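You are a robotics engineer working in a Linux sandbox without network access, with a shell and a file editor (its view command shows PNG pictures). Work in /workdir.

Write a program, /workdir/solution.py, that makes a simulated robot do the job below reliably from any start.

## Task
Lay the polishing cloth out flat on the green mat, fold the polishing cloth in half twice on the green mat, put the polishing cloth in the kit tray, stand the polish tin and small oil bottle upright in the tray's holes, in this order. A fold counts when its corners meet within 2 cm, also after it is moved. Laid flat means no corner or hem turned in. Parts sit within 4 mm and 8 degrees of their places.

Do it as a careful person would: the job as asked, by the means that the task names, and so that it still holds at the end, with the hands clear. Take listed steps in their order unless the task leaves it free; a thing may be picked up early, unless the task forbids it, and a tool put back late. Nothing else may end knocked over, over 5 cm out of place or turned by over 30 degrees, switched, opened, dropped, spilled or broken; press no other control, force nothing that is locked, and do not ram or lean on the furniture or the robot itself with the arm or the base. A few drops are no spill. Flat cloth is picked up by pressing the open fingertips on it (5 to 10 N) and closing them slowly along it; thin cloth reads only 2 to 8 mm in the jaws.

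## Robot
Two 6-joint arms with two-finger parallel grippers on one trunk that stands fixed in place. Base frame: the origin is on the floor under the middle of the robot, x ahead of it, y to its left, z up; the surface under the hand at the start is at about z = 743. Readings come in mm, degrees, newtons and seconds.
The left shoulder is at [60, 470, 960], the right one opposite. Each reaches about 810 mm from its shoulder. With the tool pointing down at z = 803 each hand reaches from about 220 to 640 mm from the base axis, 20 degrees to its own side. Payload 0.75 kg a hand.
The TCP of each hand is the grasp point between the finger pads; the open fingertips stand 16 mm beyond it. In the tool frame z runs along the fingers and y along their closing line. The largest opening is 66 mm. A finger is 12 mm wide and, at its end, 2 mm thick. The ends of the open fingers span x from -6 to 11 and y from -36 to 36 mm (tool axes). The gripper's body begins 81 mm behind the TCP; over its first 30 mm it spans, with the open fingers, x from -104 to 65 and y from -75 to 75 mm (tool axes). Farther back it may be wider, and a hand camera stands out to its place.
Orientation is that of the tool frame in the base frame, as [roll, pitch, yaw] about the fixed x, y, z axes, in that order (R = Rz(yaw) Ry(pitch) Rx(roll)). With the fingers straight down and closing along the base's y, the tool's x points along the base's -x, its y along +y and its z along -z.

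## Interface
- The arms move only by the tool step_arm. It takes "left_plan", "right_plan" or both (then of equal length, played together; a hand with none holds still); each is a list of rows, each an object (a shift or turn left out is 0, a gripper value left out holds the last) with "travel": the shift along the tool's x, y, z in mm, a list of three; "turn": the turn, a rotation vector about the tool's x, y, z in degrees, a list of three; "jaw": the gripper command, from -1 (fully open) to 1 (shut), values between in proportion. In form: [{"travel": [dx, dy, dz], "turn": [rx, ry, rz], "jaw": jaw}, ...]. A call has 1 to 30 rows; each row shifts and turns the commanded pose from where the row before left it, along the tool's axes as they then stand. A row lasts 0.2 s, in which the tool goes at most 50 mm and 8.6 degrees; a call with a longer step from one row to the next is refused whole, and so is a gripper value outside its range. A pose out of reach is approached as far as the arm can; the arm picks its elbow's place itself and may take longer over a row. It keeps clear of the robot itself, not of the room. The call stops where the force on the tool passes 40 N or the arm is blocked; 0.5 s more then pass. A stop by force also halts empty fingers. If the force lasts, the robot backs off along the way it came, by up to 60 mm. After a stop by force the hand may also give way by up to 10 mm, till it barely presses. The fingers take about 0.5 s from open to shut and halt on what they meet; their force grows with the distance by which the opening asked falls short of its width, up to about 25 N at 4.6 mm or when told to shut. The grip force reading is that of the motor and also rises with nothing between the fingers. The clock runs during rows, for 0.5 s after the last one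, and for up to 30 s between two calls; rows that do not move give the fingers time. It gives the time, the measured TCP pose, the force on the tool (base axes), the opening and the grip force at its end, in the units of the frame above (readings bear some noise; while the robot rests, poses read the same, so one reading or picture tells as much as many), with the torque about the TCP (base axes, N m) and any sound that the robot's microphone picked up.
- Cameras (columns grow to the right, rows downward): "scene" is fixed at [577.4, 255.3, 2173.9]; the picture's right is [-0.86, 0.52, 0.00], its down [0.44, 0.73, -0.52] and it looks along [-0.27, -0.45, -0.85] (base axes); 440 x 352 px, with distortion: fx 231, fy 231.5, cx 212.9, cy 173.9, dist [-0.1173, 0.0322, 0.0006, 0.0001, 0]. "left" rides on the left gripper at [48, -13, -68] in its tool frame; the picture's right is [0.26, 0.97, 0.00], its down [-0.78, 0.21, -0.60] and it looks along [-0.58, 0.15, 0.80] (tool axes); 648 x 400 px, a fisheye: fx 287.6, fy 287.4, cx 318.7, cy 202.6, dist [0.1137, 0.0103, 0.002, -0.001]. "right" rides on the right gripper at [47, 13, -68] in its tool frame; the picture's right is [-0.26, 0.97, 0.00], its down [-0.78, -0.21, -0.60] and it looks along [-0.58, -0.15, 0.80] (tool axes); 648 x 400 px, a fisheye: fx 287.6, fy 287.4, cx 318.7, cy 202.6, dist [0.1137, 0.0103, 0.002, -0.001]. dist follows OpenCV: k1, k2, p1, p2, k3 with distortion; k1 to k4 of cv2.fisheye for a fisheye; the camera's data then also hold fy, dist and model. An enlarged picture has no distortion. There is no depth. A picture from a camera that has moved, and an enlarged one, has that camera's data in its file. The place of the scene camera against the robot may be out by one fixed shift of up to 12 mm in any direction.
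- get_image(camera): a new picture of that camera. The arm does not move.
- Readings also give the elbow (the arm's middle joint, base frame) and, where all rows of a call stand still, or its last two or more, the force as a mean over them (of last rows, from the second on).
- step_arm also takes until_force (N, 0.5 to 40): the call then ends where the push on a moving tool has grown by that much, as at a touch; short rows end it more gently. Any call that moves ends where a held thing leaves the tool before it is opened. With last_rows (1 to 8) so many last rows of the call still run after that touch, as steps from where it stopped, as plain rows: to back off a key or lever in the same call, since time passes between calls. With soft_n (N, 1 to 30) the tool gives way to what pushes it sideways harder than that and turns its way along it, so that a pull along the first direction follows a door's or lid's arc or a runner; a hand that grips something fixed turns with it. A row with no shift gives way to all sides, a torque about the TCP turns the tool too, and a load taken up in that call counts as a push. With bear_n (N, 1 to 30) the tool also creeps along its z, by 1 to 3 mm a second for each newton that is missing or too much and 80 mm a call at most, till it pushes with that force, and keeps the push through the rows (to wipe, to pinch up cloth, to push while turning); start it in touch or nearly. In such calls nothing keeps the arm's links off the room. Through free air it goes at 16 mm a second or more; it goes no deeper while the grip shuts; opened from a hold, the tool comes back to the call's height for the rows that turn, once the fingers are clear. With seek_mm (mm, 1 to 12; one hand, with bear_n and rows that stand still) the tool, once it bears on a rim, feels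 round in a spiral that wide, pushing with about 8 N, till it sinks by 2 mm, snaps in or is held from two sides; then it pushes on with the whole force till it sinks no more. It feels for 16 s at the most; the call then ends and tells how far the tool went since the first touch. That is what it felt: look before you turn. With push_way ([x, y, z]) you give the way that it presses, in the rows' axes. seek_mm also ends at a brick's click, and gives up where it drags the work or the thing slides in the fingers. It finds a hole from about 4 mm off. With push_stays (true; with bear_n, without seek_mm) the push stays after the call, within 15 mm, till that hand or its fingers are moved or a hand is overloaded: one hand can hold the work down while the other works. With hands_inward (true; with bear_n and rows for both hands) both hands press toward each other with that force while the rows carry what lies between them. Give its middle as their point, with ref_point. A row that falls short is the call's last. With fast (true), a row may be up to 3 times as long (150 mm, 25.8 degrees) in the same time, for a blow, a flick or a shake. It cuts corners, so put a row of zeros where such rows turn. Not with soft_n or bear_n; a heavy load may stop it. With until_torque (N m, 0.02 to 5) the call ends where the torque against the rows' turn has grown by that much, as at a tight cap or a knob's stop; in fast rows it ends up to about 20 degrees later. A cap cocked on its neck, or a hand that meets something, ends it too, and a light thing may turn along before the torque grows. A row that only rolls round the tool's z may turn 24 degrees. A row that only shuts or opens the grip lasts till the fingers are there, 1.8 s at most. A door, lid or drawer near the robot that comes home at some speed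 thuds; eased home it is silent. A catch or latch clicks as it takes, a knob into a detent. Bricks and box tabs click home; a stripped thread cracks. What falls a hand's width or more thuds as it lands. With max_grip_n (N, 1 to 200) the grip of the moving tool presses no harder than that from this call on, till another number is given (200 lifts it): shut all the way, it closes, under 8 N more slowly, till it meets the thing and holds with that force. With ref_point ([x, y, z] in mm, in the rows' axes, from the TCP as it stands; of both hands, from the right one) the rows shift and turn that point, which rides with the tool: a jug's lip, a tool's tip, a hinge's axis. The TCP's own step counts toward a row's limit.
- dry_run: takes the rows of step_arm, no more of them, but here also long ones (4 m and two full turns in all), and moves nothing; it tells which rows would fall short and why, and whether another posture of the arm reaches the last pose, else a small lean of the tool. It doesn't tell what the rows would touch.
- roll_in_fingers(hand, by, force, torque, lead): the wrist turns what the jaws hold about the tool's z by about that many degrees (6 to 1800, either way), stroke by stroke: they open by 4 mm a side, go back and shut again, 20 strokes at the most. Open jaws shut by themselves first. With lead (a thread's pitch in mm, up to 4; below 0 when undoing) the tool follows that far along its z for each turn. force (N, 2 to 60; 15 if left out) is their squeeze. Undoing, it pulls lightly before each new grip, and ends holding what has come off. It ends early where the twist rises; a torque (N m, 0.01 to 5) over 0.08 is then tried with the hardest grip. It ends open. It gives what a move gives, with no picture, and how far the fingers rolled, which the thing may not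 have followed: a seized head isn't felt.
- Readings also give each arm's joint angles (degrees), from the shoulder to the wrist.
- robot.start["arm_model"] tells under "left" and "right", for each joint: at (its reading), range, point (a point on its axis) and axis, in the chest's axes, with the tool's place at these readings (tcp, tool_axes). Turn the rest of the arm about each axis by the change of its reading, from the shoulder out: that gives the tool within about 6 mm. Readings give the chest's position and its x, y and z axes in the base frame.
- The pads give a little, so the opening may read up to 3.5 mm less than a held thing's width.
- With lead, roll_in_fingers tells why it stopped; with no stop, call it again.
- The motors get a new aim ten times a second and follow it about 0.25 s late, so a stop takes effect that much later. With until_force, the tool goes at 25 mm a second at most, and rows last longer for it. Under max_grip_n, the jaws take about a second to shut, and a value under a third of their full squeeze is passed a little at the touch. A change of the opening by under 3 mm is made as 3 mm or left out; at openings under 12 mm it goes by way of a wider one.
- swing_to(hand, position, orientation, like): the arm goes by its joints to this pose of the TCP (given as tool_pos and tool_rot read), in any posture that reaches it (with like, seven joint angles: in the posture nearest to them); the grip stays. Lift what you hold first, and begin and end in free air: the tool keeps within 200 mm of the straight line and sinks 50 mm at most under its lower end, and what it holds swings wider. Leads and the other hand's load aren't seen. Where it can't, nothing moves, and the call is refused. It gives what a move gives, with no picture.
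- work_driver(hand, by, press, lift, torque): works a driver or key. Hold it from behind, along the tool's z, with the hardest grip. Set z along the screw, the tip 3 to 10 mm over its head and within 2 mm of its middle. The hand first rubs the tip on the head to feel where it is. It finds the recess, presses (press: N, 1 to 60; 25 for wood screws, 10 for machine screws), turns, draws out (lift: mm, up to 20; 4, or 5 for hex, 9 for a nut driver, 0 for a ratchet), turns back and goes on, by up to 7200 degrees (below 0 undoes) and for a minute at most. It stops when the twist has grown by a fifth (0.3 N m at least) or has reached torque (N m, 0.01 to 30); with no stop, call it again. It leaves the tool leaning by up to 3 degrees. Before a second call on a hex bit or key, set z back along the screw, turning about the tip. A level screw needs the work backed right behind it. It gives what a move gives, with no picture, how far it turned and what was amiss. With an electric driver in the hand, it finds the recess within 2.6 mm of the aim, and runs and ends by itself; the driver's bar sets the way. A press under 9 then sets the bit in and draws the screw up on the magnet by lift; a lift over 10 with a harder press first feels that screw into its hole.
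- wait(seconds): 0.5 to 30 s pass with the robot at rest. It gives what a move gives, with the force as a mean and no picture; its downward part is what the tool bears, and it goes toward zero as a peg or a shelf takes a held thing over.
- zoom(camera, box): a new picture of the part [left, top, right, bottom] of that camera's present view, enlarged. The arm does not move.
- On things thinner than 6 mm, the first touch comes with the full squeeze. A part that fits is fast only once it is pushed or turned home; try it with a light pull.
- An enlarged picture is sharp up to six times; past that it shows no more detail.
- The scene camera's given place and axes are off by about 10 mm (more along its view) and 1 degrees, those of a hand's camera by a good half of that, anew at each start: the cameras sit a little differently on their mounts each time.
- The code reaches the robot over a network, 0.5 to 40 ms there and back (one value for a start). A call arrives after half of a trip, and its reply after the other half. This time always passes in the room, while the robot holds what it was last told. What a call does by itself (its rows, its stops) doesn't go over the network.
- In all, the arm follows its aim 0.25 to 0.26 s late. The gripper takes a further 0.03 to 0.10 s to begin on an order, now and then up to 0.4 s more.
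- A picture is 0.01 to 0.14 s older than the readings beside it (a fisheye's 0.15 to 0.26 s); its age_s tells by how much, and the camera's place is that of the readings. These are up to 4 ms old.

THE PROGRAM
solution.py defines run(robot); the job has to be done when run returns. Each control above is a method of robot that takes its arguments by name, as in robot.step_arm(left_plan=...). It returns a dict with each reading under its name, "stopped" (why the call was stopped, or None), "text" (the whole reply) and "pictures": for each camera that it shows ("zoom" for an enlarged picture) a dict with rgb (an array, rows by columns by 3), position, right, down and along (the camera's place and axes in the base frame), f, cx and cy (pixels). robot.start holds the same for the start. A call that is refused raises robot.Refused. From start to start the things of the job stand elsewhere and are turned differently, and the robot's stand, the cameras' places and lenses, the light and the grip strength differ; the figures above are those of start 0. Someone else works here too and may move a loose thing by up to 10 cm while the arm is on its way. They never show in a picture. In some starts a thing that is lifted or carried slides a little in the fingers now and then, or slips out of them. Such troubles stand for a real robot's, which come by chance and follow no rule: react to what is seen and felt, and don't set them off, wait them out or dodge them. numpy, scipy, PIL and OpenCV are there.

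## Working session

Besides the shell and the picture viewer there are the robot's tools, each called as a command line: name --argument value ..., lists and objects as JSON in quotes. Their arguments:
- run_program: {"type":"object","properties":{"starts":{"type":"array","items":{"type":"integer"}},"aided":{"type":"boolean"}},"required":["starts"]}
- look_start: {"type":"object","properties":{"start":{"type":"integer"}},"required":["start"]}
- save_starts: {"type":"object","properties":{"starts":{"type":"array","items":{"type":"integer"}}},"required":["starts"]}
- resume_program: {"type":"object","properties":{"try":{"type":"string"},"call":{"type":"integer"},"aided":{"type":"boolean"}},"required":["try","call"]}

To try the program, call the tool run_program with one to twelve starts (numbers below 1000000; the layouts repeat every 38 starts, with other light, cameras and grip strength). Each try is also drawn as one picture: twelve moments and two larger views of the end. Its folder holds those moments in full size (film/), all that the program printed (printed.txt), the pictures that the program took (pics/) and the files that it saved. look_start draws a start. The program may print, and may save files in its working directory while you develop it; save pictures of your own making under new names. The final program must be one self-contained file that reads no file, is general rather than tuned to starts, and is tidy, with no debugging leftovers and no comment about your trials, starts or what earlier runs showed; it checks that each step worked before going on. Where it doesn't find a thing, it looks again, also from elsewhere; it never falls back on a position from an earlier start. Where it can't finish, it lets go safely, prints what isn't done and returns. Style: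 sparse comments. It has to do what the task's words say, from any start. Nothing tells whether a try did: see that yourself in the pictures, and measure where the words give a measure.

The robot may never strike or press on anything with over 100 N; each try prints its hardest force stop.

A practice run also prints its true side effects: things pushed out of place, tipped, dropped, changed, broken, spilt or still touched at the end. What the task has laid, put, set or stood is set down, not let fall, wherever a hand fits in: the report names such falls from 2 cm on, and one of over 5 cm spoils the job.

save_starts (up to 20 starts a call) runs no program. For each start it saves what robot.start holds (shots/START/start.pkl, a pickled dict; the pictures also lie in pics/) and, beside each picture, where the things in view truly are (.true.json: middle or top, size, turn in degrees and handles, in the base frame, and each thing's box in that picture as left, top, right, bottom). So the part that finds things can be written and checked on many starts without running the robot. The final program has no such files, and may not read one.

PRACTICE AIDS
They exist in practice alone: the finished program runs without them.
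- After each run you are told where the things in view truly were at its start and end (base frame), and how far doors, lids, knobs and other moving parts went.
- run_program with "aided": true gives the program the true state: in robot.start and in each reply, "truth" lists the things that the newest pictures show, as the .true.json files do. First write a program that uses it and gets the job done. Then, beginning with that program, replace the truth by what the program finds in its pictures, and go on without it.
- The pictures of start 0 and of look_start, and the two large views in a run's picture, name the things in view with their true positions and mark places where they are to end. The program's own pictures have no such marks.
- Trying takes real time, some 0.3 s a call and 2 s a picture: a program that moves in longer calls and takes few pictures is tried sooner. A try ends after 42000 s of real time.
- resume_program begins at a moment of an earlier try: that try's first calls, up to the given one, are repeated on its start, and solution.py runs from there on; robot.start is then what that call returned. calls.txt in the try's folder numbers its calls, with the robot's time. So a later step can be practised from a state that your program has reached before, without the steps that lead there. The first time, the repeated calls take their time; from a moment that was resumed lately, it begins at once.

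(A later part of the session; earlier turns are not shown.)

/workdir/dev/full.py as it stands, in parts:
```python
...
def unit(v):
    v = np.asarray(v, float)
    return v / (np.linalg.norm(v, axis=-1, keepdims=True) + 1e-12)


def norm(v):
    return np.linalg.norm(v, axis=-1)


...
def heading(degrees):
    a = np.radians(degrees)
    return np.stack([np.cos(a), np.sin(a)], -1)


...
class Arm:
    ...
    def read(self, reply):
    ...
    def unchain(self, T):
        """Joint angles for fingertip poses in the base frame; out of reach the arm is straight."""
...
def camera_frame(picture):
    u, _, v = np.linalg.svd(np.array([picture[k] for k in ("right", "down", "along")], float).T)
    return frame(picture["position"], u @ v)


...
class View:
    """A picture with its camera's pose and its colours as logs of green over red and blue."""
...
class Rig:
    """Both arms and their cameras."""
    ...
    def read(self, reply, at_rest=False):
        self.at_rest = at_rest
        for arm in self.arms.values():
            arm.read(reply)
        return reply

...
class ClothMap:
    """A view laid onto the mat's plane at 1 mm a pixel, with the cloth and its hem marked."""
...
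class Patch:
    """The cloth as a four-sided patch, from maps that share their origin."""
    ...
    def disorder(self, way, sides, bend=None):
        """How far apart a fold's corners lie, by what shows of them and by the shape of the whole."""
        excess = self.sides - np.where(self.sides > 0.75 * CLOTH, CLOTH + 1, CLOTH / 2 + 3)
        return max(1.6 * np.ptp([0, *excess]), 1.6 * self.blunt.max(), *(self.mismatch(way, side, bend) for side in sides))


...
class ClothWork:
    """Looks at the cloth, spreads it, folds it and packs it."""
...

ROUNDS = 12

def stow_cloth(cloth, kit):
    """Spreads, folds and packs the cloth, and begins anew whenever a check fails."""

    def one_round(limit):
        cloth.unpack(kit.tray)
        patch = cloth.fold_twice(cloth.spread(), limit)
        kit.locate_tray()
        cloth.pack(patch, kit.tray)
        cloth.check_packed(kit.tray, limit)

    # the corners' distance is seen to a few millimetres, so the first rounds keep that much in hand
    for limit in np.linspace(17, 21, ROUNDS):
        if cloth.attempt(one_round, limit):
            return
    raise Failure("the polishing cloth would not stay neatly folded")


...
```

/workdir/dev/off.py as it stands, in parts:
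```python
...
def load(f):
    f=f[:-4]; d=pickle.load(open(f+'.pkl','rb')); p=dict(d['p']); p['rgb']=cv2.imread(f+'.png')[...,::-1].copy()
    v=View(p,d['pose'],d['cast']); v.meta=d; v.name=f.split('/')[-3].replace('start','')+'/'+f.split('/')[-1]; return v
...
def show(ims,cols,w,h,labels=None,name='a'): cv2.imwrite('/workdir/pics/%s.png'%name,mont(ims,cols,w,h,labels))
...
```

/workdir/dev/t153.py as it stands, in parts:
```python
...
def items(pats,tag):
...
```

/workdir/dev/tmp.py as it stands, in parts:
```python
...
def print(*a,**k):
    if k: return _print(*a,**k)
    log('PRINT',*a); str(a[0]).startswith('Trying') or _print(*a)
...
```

```bash
cd /workdir; python3 - <<'P'
f='src/i_job.py'; s=open(f).read()
s=s.replace('ROUNDS = 12','ROUNDS = 24').replace('np.linspace(17, 21, ROUNDS)','17 + 2 * np.linspace(0, 1, ROUNDS) ** 3').replace("so the first rounds keep that much in hand","so all but the last rounds keep that much in hand")
open(f,'w').write(s)
P
./build.sh; diff dev/sol_200.py dev/full.py; cp dev/full.py dev/sol_201.py
cat > dev/t213.py <<'P'
from off import *
for s,mat,tray in((236,1764,(1788,1792,1796)),(234,2470,(2495,2499,2503))):
    F={int(os.path.basename(f).split('_')[0]):f for f in glob.glob('/workdir/runs/200_start%d/pics/*.json'%s)}
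    def pic(n):
        p=json.load(open(F[n])); p['rgb']=cv2.imread(F[n][:-4]+'png')[...,::-1].copy(); return p
    R=types.SimpleNamespace(start=pickle.load(open('/workdir/shots/%d/start.pkl'%s,'rb'))); rig=Rig(R)
    def look(n):
        h=F[n].split('_')[-1][:-5]; p=pic(n); a=rig.arms[h]; a.joints=a.unchain(camera_frame(p)@np.linalg.inv(a.mount))
        R.get_image=lambda camera:{'pictures':{camera:p}}; return rig.look(h)
    def zoom(n,k): v=look(n); return View(pic(n+k),v.pose,v.cast)
    N=[n for n in sorted(F) if 0<n<mat and 'zoom' not in F[n]]
    for n in N[:24]+N[24::8]: look(n)
    c=ClothWork(rig); f=c.folds[-1]; well=np.array([-79,-385,0.])
    print(s,'mat',Patch([ClothMap(zoom(n,2),f.centre) for n in(mat,mat+1)]).disorder(heading(f.turn),f.sides,f.bend),
          'tray',Patch([ClothMap(zoom(n,1),well) for n in tray]).disorder(unit(f.centre-well[:2]),f.sides),flush=True)
P
cat > dev/t214.py <<'P'
from off import *
ims=[];L=[]
for d in sorted(glob.glob('/workdir/runs/%s_start*'%sys.argv[1])):
    if len(sys.argv)>2 and d[-3:] not in sys.argv[2:]: continue
    fs=sorted(glob.glob(d+'/pics/*.png'),key=lambda f:int(os.path.basename(f).split('_')[0]))
    z=[a for a,b in zip(fs,fs[1:]) if 'zoom' in a and 'zoom' in b]
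    for f,t in((z[-4],'flat'),(z[-3],'fold1'),(z[-1],'fold2'),(fs[-5],'end')): ims.append(cv2.imread(f)); L.append(d[-3:]+' '+t)
show(ims,8,250,210,L,'check'+sys.argv[1])
P
(cd dev; nohup sh -c 'python3 t213.py > o0.txt 2>&1; python3 t214.py 200; python3 t214.py 199' > o1.txt 2>&1 &)
cp dev/full.py solution.py; cat >> solution.py <<'P'


import time
_began, _send = time.time(), Rig.send


def _timed_send(self, *arguments, **options):
    if time.time() - _began > 3350:
        raise RuntimeError("practice cut-off: out of wall-clock time")
    return _send(self, *arguments, **options)


Rig.send = _timed_send
P
python3 -m py_compile solution.py; grep -n "time\.\(time\|mono\|perf\)" dev/hook.py | head -2 | cut -c1-160
```

```text
2154c2154
< ROUNDS = 12
---
> ROUNDS = 24
2167,2168c2167,2168
<     # the corners' distance is seen to a few millimetres, so the first rounds keep that much in hand
<     for limit in np.linspace(17, 21, ROUNDS):
---
>     # the corners' distance is seen to a few millimetres, so all but the last rounds keep that much in hand
>     for limit in 17 + 2 * np.linspace(0, 1, ROUNDS) ** 3:
7:        s.r=robot; s.start=robot.start; s.Refused=robot.Refused; s.last=dict(robot.start); s.n=0; s.f=open('log.txt','w'); s.t0=time.time(); s.rig=None; s.mat
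23:    def log(s,*a): print('[%d t%.0f r%.0f]'%(s.n,s.last.get('clock',0),time.time()-s.t0),*a,file=s.f,flush=True)
```

run_program --starts '[238,239,240,241,242,243,244,245,246,247]' --aided false

```text
start 238: the program ran to its end; ended at 748 s after 487 calls; force stops 0; side effects: none; picture: runs/202_start238/film.png
truly, at the start (base frame, mm): polishing cloth middle [373.0, -40.0, 757.0], its own corners [[345.0, 59.0, 753.0], [378.0, -47.0, 744.0], [452.0, -190.0, 747.0], [308.0, 12.0, 744.0]], 27% lying open; green mat top [393.0, -19.0, 743.0], turned -90.0 degrees; kit tray top [314.0, -404.0, 745.0], turned -90.0 degrees; polish tin middle [247.0, 307.0, 754.0], turned 86.0 degrees; small oil bottle middle [528.0, 299.0, 777.0], turned 171.0 degrees; kit tray middle [353.0, -404.0, 755.0], turned -90.0 degrees
truly, at the end (base frame, mm): polishing cloth middle [321.0, -396.0, 749.0], its own corners [[409.0, -328.0, 749.0], [404.0, -326.0, 747.0], [408.0, -332.0, 746.0], [406.0, -329.0, 759.0]], 26% lying open; green mat top [393.0, -19.0, 743.0], turned -90.0 degrees; kit tray top [314.0, -404.0, 745.0], turned -90.0 degrees; polish tin middle [464.0, -332.0, 770.0], turned 25.0 degrees; small oil bottle middle [465.0, -486.0, 793.0], turned 74.0 degrees; kit tray middle [353.0, -404.0, 755.0], turned -90.0 degrees; four-slot shelf middle [383.0, 680.0, 746.0], turned -90.0 degrees; three-slot shelf middle [473.0, 680.0, 746.0], turned -90.0 degrees; yellow sample disc middle [602.0, 631.0, 773.0], turned -90.0 degrees; teal dowel middle [340.0, -749.0, 783.0], turned -90.0 degrees; teal dowel middle [378.0, -749.0, 783.0], turned -90.0 degrees; teal dowel middle [302.0, -749.0, 783.0], turned -90.0 degrees; teal dowel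 middle [416.0, -749.0, 783.0], turned -90.0 degrees; teal dowel middle [454.0, -749.0, 783.0], turned -90.0 degrees; dowel holder middle [378.0, -749.0, 751.0], turned -90.0 degrees

start 239: the program ran to its end; ended at 1609 s after 991 calls; force stops 0; side effects: none; picture: runs/202_start239/film.png
truly, at the start (base frame, mm): polishing cloth middle [401.0, -47.0, 757.0], its own corners [[327.0, 48.0, 744.0], [412.0, -49.0, 744.0], [512.0, -138.0, 744.0], [331.0, -58.0, 744.0]], 27% lying open; green mat top [393.0, 31.0, 743.0], turned -90.0 degrees; kit tray top [314.0, -354.0, 745.0], turned -90.0 degrees; polish tin middle [355.0, 324.0, 754.0], turned 81.0 degrees; small oil bottle middle [434.0, 327.0, 777.0], turned 94.0 degrees; kit tray middle [353.0, -354.0, 755.0], turned -90.0 degrees
truly, at the end (base frame, mm): polishing cloth middle [321.0, -348.0, 749.0], its own corners [[249.0, -266.0, 747.0], [259.0, -258.0, 746.0], [246.0, -260.0, 754.0], [246.0, -271.0, 746.0]], 26% lying open; green mat top [393.0, 31.0, 743.0], turned -90.0 degrees; kit tray top [315.0, -353.0, 745.0], turned -90.0 degrees; polish tin middle [465.0, -282.0, 770.0], turned 45.0 degrees; small oil bottle middle [465.0, -436.0, 793.0], turned 4.0 degrees; kit tray middle [354.0, -353.0, 755.0], turned -90.0 degrees; teal dowel middle [340.0, -699.0, 783.0], turned -90.0 degrees; teal dowel middle [378.0, -699.0, 783.0], turned -90.0 degrees; teal dowel middle [302.0, -699.0, 783.0], turned -90.0 degrees; teal dowel middle [416.0, -699.0, 783.0], turned -90.0 degrees; teal dowel middle [454.0, -699.0, 783.0], turned -90.0 degrees; dowel holder middle [378.0, -699.0, 751.0], turned -90.0 degrees; four-slot shelf middle [383.0, 730.0, 746.0], turned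 -90.0 degrees
Trying again: the pinch at the hems left the lower layer behind
Trying again: the pinch at the hems left the lower layer behind
Trying again: the pinch at the hems left the lower layer behind
Trying again: the corners of a fold did not meet

start 240: the program ran to its end; ended at 550 s after 363 calls; force stops 0; side effects: none; picture: runs/202_start240/film.png
truly, at the start (base frame, mm): polishing cloth middle [404.0, 44.0, 758.0], its own corners [[326.0, 115.0, 744.0], [419.0, 52.0, 744.0], [518.0, -32.0, 744.0], [330.0, 56.0, 744.0]], 25% lying open; green mat top [443.0, 31.0, 743.0], turned -90.0 degrees; kit tray top [364.0, -354.0, 745.0], turned -90.0 degrees; polish tin middle [287.0, 343.0, 754.0], turned -78.0 degrees; small oil bottle middle [356.0, 351.0, 777.0], turned 80.0 degrees; kit tray middle [403.0, -354.0, 755.0], turned -90.0 degrees
truly, at the end (base frame, mm): polishing cloth middle [373.0, -349.0, 749.0], its own corners [[296.0, -269.0, 746.0], [304.0, -265.0, 753.0], [303.0, -261.0, 751.0], [300.0, -265.0, 747.0]], 26% lying open; green mat top [443.0, 31.0, 743.0], turned -90.0 degrees; kit tray top [364.0, -354.0, 745.0], turned -90.0 degrees; polish tin middle [515.0, -282.0, 770.0], turned -156.0 degrees; small oil bottle middle [513.0, -437.0, 793.0], turned -9.0 degrees; kit tray middle [403.0, -354.0, 755.0], turned -90.0 degrees; teal dowel middle [352.0, -699.0, 783.0], turned -90.0 degrees; teal dowel middle [390.0, -699.0, 783.0], turned -90.0 degrees; teal dowel middle [428.0, -699.0, 783.0], turned -90.0 degrees; teal dowel middle [466.0, -699.0, 783.0], turned -90.0 degrees; dowel holder middle [428.0, -699.0, 751.0], turned -90.0 degrees; teal dowel middle [504.0, -699.0, 783.0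], turned -90.0 degrees

start 241: the program ran to its end; ended at 1443 s after 907 calls; force stops 0; side effects: none; picture: runs/202_start241/film.png
truly, at the start (base frame, mm): polishing cloth middle [407.0, -146.0, 760.0], its own corners [[326.0, -82.0, 744.0], [421.0, -142.0, 744.0], [540.0, -179.0, 744.0], [332.0, -149.0, 744.0]], 22% lying open; green mat top [393.0, -69.0, 743.0], turned -90.0 degrees; kit tray top [314.0, -454.0, 745.0], turned -90.0 degrees; polish tin middle [275.0, 218.0, 754.0], turned -99.0 degrees; small oil bottle middle [470.0, 241.0, 777.0], turned -6.0 degrees; kit tray middle [353.0, -454.0, 755.0], turned -90.0 degrees
truly, at the end (base frame, mm): polishing cloth middle [320.0, -452.0, 749.0], its own corners [[409.0, -387.0, 749.0], [411.0, -392.0, 746.0], [412.0, -386.0, 750.0], [404.0, -382.0, 751.0]], 26% lying open; green mat top [393.0, -69.0, 743.0], turned -90.0 degrees; kit tray top [314.0, -454.0, 745.0], turned -90.0 degrees; polish tin middle [463.0, -382.0, 770.0], turned -170.0 degrees; small oil bottle middle [464.0, -536.0, 793.0], turned -101.0 degrees; kit tray middle [353.0, -454.0, 755.0], turned -90.0 degrees; four-slot shelf middle [383.0, 630.0, 746.0], turned -90.0 degrees
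Trying again: the corners of a fold did not meet
Trying again: the corners of a fold did not meet
Trying again: the pinch at the hems left the lower layer behind

start 242: the program ran to its end; ended at 560 s after 369 calls; force stops 0; side effects: none; picture: runs/202_start242/film.png
truly, at the start (base frame, mm): polishing cloth middle [422.0, -79.0, 758.0], its own corners [[332.0, -19.0, 744.0], [397.0, -102.0, 744.0], [575.0, -129.0, 744.0], [355.0, -93.0, 744.0]], 25% lying open; green mat top [393.0, -19.0, 743.0], turned -90.0 degrees; kit tray top [314.0, -404.0, 745.0], turned -90.0 degrees; polish tin middle [271.0, 295.0, 754.0], turned -60.0 degrees; small oil bottle middle [562.0, 282.0, 777.0], turned 4.0 degrees; four-slot shelf middle [383.0, 680.0, 746.0], turned -90.0 degrees; three-slot shelf middle [473.0, 680.0, 746.0], turned -90.0 degrees; kit tray middle [353.0, -404.0, 755.0], turned -90.0 degrees; sample fob middle [554.0, 666.0, 760.0], turned -90.0 degrees; sample fob middle [554.0, 619.0, 760.0], turned -90.0 degrees; red sample disc middle [602.0, 689.0, 773.0], turned -90.0 degrees; sample holder middle [578.0, 690.0, 748.0], turned -90.0 degrees; yellow sample disc middle [602.0, 631.0, 773.0], turned -90.0 degrees
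truly, at the end (base frame, mm): polishing cloth middle [319.0, -406.0, 749.0], its own corners [[414.0, -344.0, 756.0], [409.0, -351.0, 746.0], [410.0, -344.0, 747.0], [408.0, -342.0, 750.0]], 26% lying open; green mat top [393.0, -19.0, 743.0], turned -90.0 degrees; kit tray top [314.0, -404.0, 745.0], turned -90.0 degrees; polish tin middle [465.0, -332.0, 770.0], turned -115.0 degrees; small oil bottle middle [465.0, -487.0, 793.0], turned -100.0 degrees; kit tray middle [353.0, -404.0, 755.0], turned -90.0 degrees; four-slot shelf middle [383.0, 680.0, 746.0], turned -90.0 degrees; three-slot shelf middle [473.0, 680.0, 746.0], turned -90.0 degrees; teal dowel middle [340.0, -749.0, 783.0], turned -90.0 degrees; teal dowel middle [378.0, -749.0, 783.0], turned -90.0 degrees; teal dowel middle [302.0, -749.0, 783.0], turned -90.0 degrees; teal dowel middle [416.0, -749.0, 783.0], turned -90.0 degrees; teal dowel middle [454.0, -749.0, 783.0], turned -90.0 degrees

start 243: the program ran to its end; ended at 1861 s after 1131 calls; force stops 0; side effects: none; picture: runs/202_start243/film.png
truly, at the start (base frame, mm): polishing cloth middle [359.0, -53.0, 759.0], its own corners [[310.0, 44.0, 744.0], [345.0, -56.0, 744.0], [479.0, -162.0, 762.0], [290.0, -12.0, 744.0]], 23% lying open; green mat top [393.0, 31.0, 743.0], turned -90.0 degrees; kit tray top [314.0, -354.0, 745.0], turned -90.0 degrees; polish tin middle [385.0, 322.0, 754.0], turned 93.0 degrees; small oil bottle middle [468.0, 334.0, 777.0], turned 93.0 degrees; kit tray middle [353.0, -354.0, 755.0], turned -90.0 degrees
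truly, at the end (base frame, mm): polishing cloth middle [323.0, -353.0, 750.0], its own corners [[255.0, -267.0, 747.0], [253.0, -265.0, 752.0], [251.0, -264.0, 754.0], [252.0, -275.0, 747.0]], 26% lying open; green mat top [393.0, 31.0, 743.0], turned -90.0 degrees; kit tray top [315.0, -353.0, 745.0], turned -90.0 degrees; polish tin middle [465.0, -283.0, 770.0], turned 53.0 degrees; small oil bottle middle [464.0, -437.0, 793.0], turned 1.0 degrees; kit tray middle [354.0, -353.0, 755.0], turned -90.0 degrees; teal dowel middle [340.0, -699.0, 783.0], turned -90.0 degrees; teal dowel middle [378.0, -699.0, 783.0], turned -90.0 degrees; teal dowel middle [302.0, -699.0, 783.0], turned -90.0 degrees; teal dowel middle [416.0, -699.0, 783.0], turned -90.0 degrees; teal dowel middle [454.0, -699.0, 783.0], turned -90.0 degrees; dowel holder middle [378.0, -699.0, 751.0], turned -90.0 degrees; four-slot shelf middle [383.0, 730.0, 746.0], turned -90.0 degrees
Trying again: the pinch at the hems left the lower layer behind
Trying again: the pinch at the hems left the lower layer behind
Trying again: the corners of a fold did not meet
Trying again: the pinch at the hems left the lower layer behind

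start 244: the program crashed; ended at 1829 s after 1149 calls; force stops 0; side effects: care cloth is still touched; picture: runs/202_start244/film.png
truly, at the start (base frame, mm): polishing cloth middle [443.0, 25.0, 761.0], its own corners [[367.0, 85.0, 744.0], [463.0, 30.0, 744.0], [580.0, -40.0, 744.0], [365.0, 17.0, 748.0]], 22% lying open; green mat top [443.0, 31.0, 743.0], turned -90.0 degrees; kit tray top [364.0, -354.0, 745.0], turned -90.0 degrees; polish tin middle [292.0, 325.0, 754.0], turned -73.0 degrees; small oil bottle middle [375.0, 319.0, 777.0], turned 29.0 degrees; kit tray middle [403.0, -354.0, 755.0], turned -90.0 degrees
truly, at the end (base frame, mm): polishing cloth middle [389.0, 24.0, 745.0], its own corners [[541.0, -138.0, 754.0], [261.0, -131.0, 764.0], [271.0, 190.0, 752.0], [548.0, 183.0, 749.0]], 92% lying open; green mat top [443.0, 31.0, 743.0], turned -90.0 degrees; kit tray top [364.0, -354.0, 745.0], turned -90.0 degrees; polish tin middle [292.0, 325.0, 754.0], turned -73.0 degrees; small oil bottle middle [375.0, 319.0, 777.0], turned 29.0 degrees; kit tray middle [403.0, -354.0, 755.0], turned -90.0 degrees
^^^^^^^^^^^^^^^^^^^^^^^^^^^^^^^^^^^^^^^^^^^^^^^^^^^^^^^^^^^^^^
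  File "solution.py", line 1342, in carry
    stop = self.rig.move(poses, speed, ease=ease)
  File "solution.py", line 657, in move
    stop = self.follow({hand: self.arms[hand].solve(T) for hand, T in poses.items()}, gaps)
  File "solution.py", line 603, in follow
    return self.send({hand: [self.arms[hand].aim(*row) for row in zip(path, np.broadcast_to(press, len(path)))]
           ~~~~~~~~~^^^^^^^^^^^^^^^^^^^^^^^^^^^^^^^^^^^^^^^^^^^^^^^^^^^^^^^^^^^^^^^^^^^^^^^^^^^^^^^^^^^^^^^^^^^
                      for hand, path in joints.items()}, gaps)
                      ^^^^^^^^^^^^^^^^^^^^^^^^^^^^^^^^^^^^^^^^
  File "solution.py", line 2199, in _timed_send
    raise RuntimeError("practice cut-off: out of wall-clock time")
RuntimeError: practice cut-off: out of wall-clock time

During handling of the above exception, another exception occurred:

Traceback (most recent call last):
  File "solution.py", line 2182, in run
    stow_cloth(ClothWork(rig), kit)
    ~~~~~~~~~~^^^^^^^^^^^^^^^^^^^^^
  File "solution.py", line 2169, in stow_cloth
    if cloth.attempt(one_round, limit):
       ~~~~~~~~~~~~~^^^^^^^^^^^^^^^^^^
  File "solution.py", line 1360, in attempt
    self.let_down()
    ~~~~~~~~~~~~~^^
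  File "solution.py", line 1376, in let_down
    self.carry({hand: shifted(self.arms[hand].target, shift) for hand in holders}, 120)
    ~~~~~~~~~~^^^^^^^^^^^^^^^^^^^^^^^^^^^^^^^^^^^^^^^^^^^^^^^^^^^^^^^^^^^^^^^^^^^^^^^^^
  File "solution.py", line 1342, in carry
    stop = self.rig.move(poses, speed, ease=ease)
  File "solution.py", line 657, in move
    stop = self.follow({hand: self.arms[hand].solve(T) for hand, T in poses.items()}, gaps)
  File "solution.py", line 603, in follow
    return self.send({hand: [self.arms[hand].aim(*row) for row in zip(path, np.broadcast_to(press, len(path)))]
           ~~~~~~~~~^^^^^^^^^^^^^^^^^^^^^^^^^^^^^^^^^^^^^^^^^^^^^^^^^^^^^^^^^^^^^^^^^^^^^^^^^^^^^^^^^^^^^^^^^^^
  File "solution.py", line 2199, in _timed_send
    raise RuntimeError("practice cut-off: out of wall-clock time")
RuntimeError: practice cut-off: out of wall-clock time

start 245: the program ran to its end; ended at 653 s after 425 calls; force stops 0; side effects: none; picture: runs/202_start245/film.png
truly, at the start (base frame, mm): polishing cloth middle [359.0, 29.0, 757.0], its own corners [[271.0, 90.0, 744.0], [368.0, 48.0, 744.0], [486.0, -24.0, 744.0], [282.0, -4.0, 744.0]], 27% lying open; green mat top [393.0, 81.0, 743.0], turned -90.0 degrees; kit tray top [314.0, -304.0, 745.0], turned -90.0 degrees; polish tin middle [233.0, 395.0, 754.0], turned 146.0 degrees; small oil bottle middle [429.0, 390.0, 777.0], turned -173.0 degrees; kit tray middle [353.0, -304.0, 755.0], turned -90.0 degrees
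truly, at the end (base frame, mm): polishing cloth middle [313.0, -297.0, 749.0], its own corners [[241.0, -214.0, 747.0], [243.0, -211.0, 747.0], [240.0, -212.0, 760.0], [239.0, -221.0, 746.0]], 26% lying open; green mat top [393.0, 81.0, 743.0], turned -90.0 degrees; kit tray top [314.0, -304.0, 745.0], turned -90.0 degrees; polish tin middle [463.0, -231.0, 770.0], turned 97.0 degrees; small oil bottle middle [464.0, -386.0, 793.0], turned 94.0 degrees; kit tray middle [353.0, -304.0, 755.0], turned -90.0 degrees; teal dowel middle [340.0, -649.0, 783.0], turned -90.0 degrees; teal dowel middle [378.0, -649.0, 783.0], turned -90.0 degrees; teal dowel middle [302.0, -649.0, 783.0], turned -90.0 degrees; teal dowel middle [416.0, -649.0, 783.0], turned -90.0 degrees; teal dowel middle [454.0, -649.0, 783.0], turned -90.0 degrees; dowel holder middle [378.0, -649.0, 751.0], turned -90.0 degrees

start 246: the program crashed; ended at 1678 s after 1092 calls; force stops 0; side effects: care cloth is still touched; picture: runs/202_start246/film.png
truly, at the start (base frame, mm): polishing cloth middle [522.0, -119.0, 756.0], its own corners [[451.0, -15.0, 744.0], [534.0, -125.0, 744.0], [637.0, -224.0, 744.0], [450.0, -128.0, 744.0]], 28% lying open; green mat top [543.0, -69.0, 743.0], turned -90.0 degrees; kit tray top [464.0, -454.0, 745.0], turned -90.0 degrees; polish tin middle [521.0, 280.0, 754.0], turned -161.0 degrees; small oil bottle middle [559.0, 208.0, 777.0], turned 171.0 degrees
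truly, at the end (base frame, mm): polishing cloth middle [500.0, -29.0, 745.0], its own corners [[347.0, -176.0, 765.0], [625.0, -158.0, 772.0], [666.0, 131.0, 744.0], [360.0, 128.0, 770.0]], 97% lying open; green mat top [543.0, -69.0, 743.0], turned -90.0 degrees; kit tray top [464.0, -454.0, 745.0], turned -90.0 degrees; polish tin middle [521.0, 280.0, 754.0], turned -161.0 degrees; small oil bottle middle [559.0, 208.0, 777.0], turned 171.0 degrees; kit tray middle [503.0, -454.0, 755.0], turned -90.0 degrees
^^^^^^^^^^^^^^^^^^^^^^^^^^^^^^^^^^^^^^^^^^^^^^^^^^^^^^^^^^^^^^
  File "solution.py", line 1342, in carry
    stop = self.rig.move(poses, speed, ease=ease)
  File "solution.py", line 657, in move
    stop = self.follow({hand: self.arms[hand].solve(T) for hand, T in poses.items()}, gaps)
  File "solution.py", line 603, in follow
    return self.send({hand: [self.arms[hand].aim(*row) for row in zip(path, np.broadcast_to(press, len(path)))]
           ~~~~~~~~~^^^^^^^^^^^^^^^^^^^^^^^^^^^^^^^^^^^^^^^^^^^^^^^^^^^^^^^^^^^^^^^^^^^^^^^^^^^^^^^^^^^^^^^^^^^
                      for hand, path in joints.items()}, gaps)
                      ^^^^^^^^^^^^^^^^^^^^^^^^^^^^^^^^^^^^^^^^
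  File "solution.py", line 2199, in _timed_send
    raise RuntimeError("practice cut-off: out of wall-clock time")
RuntimeError: practice cut-off: out of wall-clock time

During handling of the above exception, another exception occurred:

Traceback (most recent call last):
  File "solution.py", line 2182, in run
    stow_cloth(ClothWork(rig), kit)
    ~~~~~~~~~~^^^^^^^^^^^^^^^^^^^^^
  File "solution.py", line 2169, in stow_cloth
    if cloth.attempt(one_round, limit):
       ~~~~~~~~~~~~~^^^^^^^^^^^^^^^^^^
  File "solution.py", line 1360, in attempt
    self.let_down()
    ~~~~~~~~~~~~~^^
  File "solution.py", line 1376, in let_down
    self.carry({hand: shifted(self.arms[hand].target, shift) for hand in holders}, 120)
    ~~~~~~~~~~^^^^^^^^^^^^^^^^^^^^^^^^^^^^^^^^^^^^^^^^^^^^^^^^^^^^^^^^^^^^^^^^^^^^^^^^^
  File "solution.py", line 1342, in carry
    stop = self.rig.move(poses, speed, ease=ease)
  File "solution.py", line 657, in move
    stop = self.follow({hand: self.arms[hand].solve(T) for hand, T in poses.items()}, gaps)
  File "solution.py", line 603, in follow
    return self.send({hand: [self.arms[hand].aim(*row) for row in zip(path, np.broadcast_to(press, len(path)))]
           ~~~~~~~~~^^^^^^^^^^^^^^^^^^^^^^^^^^^^^^^^^^^^^^^^^^^^^^^^^^^^^^^^^^^^^^^^^^^^^^^^^^^^^^^^^^^^^^^^^^^
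  File "solution.py", line 2199, in _timed_send
    raise RuntimeError("practice cut-off: out of wall-clock time")
RuntimeError: practice cut-off: out of wall-clock time

start 247: the program crashed; ended at 1831 s after 1123 calls; force stops 0; side effects: none; picture: runs/202_start247/film.png
truly, at the start (base frame, mm): polishing cloth middle [408.0, 20.0, 760.0], its own corners [[395.0, 140.0, 744.0], [404.0, 16.0, 744.0], [458.0, -152.0, 744.0], [355.0, 70.0, 744.0]], 25% lying open; green mat top [393.0, 81.0, 743.0], turned -90.0 degrees; kit tray top [314.0, -304.0, 745.0], turned -90.0 degrees; polish tin middle [299.0, 398.0, 754.0], turned -41.0 degrees; small oil bottle middle [387.0, 363.0, 777.0], turned 111.0 degrees; kit tray middle [353.0, -304.0, 755.0], turned -90.0 degrees
truly, at the end (base frame, mm): polishing cloth middle [424.0, 41.0, 747.0], its own corners [[505.0, -105.0, 749.0], [504.0, 189.0, 749.0], [503.0, 191.0, 745.0], [502.0, -105.0, 744.0]], 47% lying open; green mat top [393.0, 81.0, 743.0], turned -90.0 degrees; kit tray top [314.0, -304.0, 745.0], turned -90.0 degrees; polish tin middle [299.0, 398.0, 754.0], turned -41.0 degrees; small oil bottle middle [387.0, 363.0, 777.0], turned 111.0 degrees; kit tray middle [353.0, -304.0, 755.0], turned -90.0 degrees
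Trying again: the corners of a fold did not meet
Trying again: the cloth slipped, or an arm was stopped
Trying again: the pinch at the hems left the lower layer behind
Trying again: the pinch at the hems left the lower layer behind
Trying again: the pinch at the hems left the lower layer behind
Traceback (most recent call last):
  File "solution.py", line 2182, in run
    stow_cloth(ClothWork(rig), kit)
    ~~~~~~~~~~^^^^^^^^^^^^^^^^^^^^^
  File "solution.py", line 2169, in stow_cloth
    if cloth.attempt(one_round, limit):
       ~~~~~~~~~~~~~^^^^^^^^^^^^^^^^^^
  File "solution.py", line 1354, in attempt
    step(*arguments)
    ~~~~^^^^^^^^^^^^
  File "solution.py", line 2162, in one_round
    patch = cloth.fold_twice(cloth.spread(), limit)
                             ~~~~~~~~~~~~^^
  File "solution.py", line 1515, in spread
    patch = self.survey()
  File "solution.py", line 1187, in survey
    rig.swing(poses, dict.fromkeys(HANDS, FULL_GAP))
    ~~~~~~~~~^^^^^^^^^^^^^^^^^^^^^^^^^^^^^^^^^^^^^^^
  File "solution.py", line 762, in swing
    if not self.follow(joints, gaps):
           ~~~~~~~~~~~^^^^^^^^^^^^^^
  File "solution.py", line 603, in follow
    return self.send({hand: [self.arms[hand].aim(*row) for row in zip(path, np.broadcast_to(press, len(path)))]
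           ~~~~~~~~~^^^^^^^^^^^^^^^^^^^^^^^^^^^^^^^^^^^^^^^^^^^^^^^^^^^^^^^^^^^^^^^^^^^^^^^^^^^^^^^^^^^^^^^^^^^
  File "solution.py", line 2199, in _timed_send
    raise RuntimeError("practice cut-off: out of wall-clock time")
RuntimeError: practice cut-off: out of wall-clock time
```

```bash
cd /workdir; cp dev/sol_201.py solution.py; python3 -m py_compile solution.py; tail -3 solution.py; cat dev/o0.txt dev/o1.txt
```

```text
        print(f"Stopped: {failure}. Not done: {'; '.join(open_steps)}.")
    with contextlib.suppress(Failure, robot.Refused):
        rig.withdraw()
236 mat 15.10296940799696 tray 11.60119922368599
234 mat 15.105678310894465 tray 16.469752371820096
```

```bash
cd /workdir; cmp solution.py dev/full.py && grep -c "cut-off\|truth\|import time" solution.py; diff runs/202_start238/solution.py solution.py | grep -c '^>'; python3 - <<'P'
import numpy as np, itertools
D={238:([[409,-328,749],[404,-326,747],[408,-332,746],[406,-329,759]],(314,-404),(464,-332),(465,-486)),
239:([[249,-266,747],[259,-258,746],[246,-260,754],[246,-271,746]],(315,-353),(465,-282),(465,-436)),
240:([[296,-269,746],[304,-265,753],[303,-261,751],[300,-265,747]],(364,-354),(515,-282),(513,-437)),
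241:([[409,-387,749],[411,-392,746],[412,-386,750],[404,-382,751]],(314,-454),(463,-382),(464,-536)),
242:([[414,-344,756],[409,-351,746],[410,-344,747],[408,-342,750]],(314,-404),(465,-332),(465,-487)),
243:([[255,-267,747],[253,-265,752],[251,-264,754],[252,-275,747]],(315,-353),(465,-283),(464,-437)),
245:([[241,-214,747],[243,-211,747],[240,-212,760],[239,-221,746]],(314,-304),(463,-231),(464,-386))}
for s,(c,t,a,b) in D.items():
    c=np.array(c,float); print(s,round(max(np.linalg.norm(p-q) for p,q in itertools.combinations(c,2)),1),np.linalg.norm(np.subtract(a,t)-[150.3,72.5]).round(1),np.linalg.norm(np.subtract(b,t)-[150.3,-82]).round(1))
P
for s in 244 246; do echo $s; grep "^Trying" runs/202_start$s/printed.txt | sort | uniq -c; done; cd dev; timeout 40 python3 t214.py 202 238 239 240 241 242 243 245
```

```text
0
0
238 13.5 0.6 0.7
239 18.4 1.5 1.0
240 11.7 0.9 1.6
241 13.2 1.4 0.3
242 13.2 0.9 1.2
243 13.1 2.5 2.4
245 16.7 1.4 0.3
244
      3 Trying again: the corners of a fold did not meet
      1 Trying again: the fingers did not take the cloth
      2 Trying again: the pinch at the hems left the lower layer behind
246
      2 Trying again: the cloth slipped, or an arm was stopped
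      1 Trying again: the polishing cloth could not be laid flat
```

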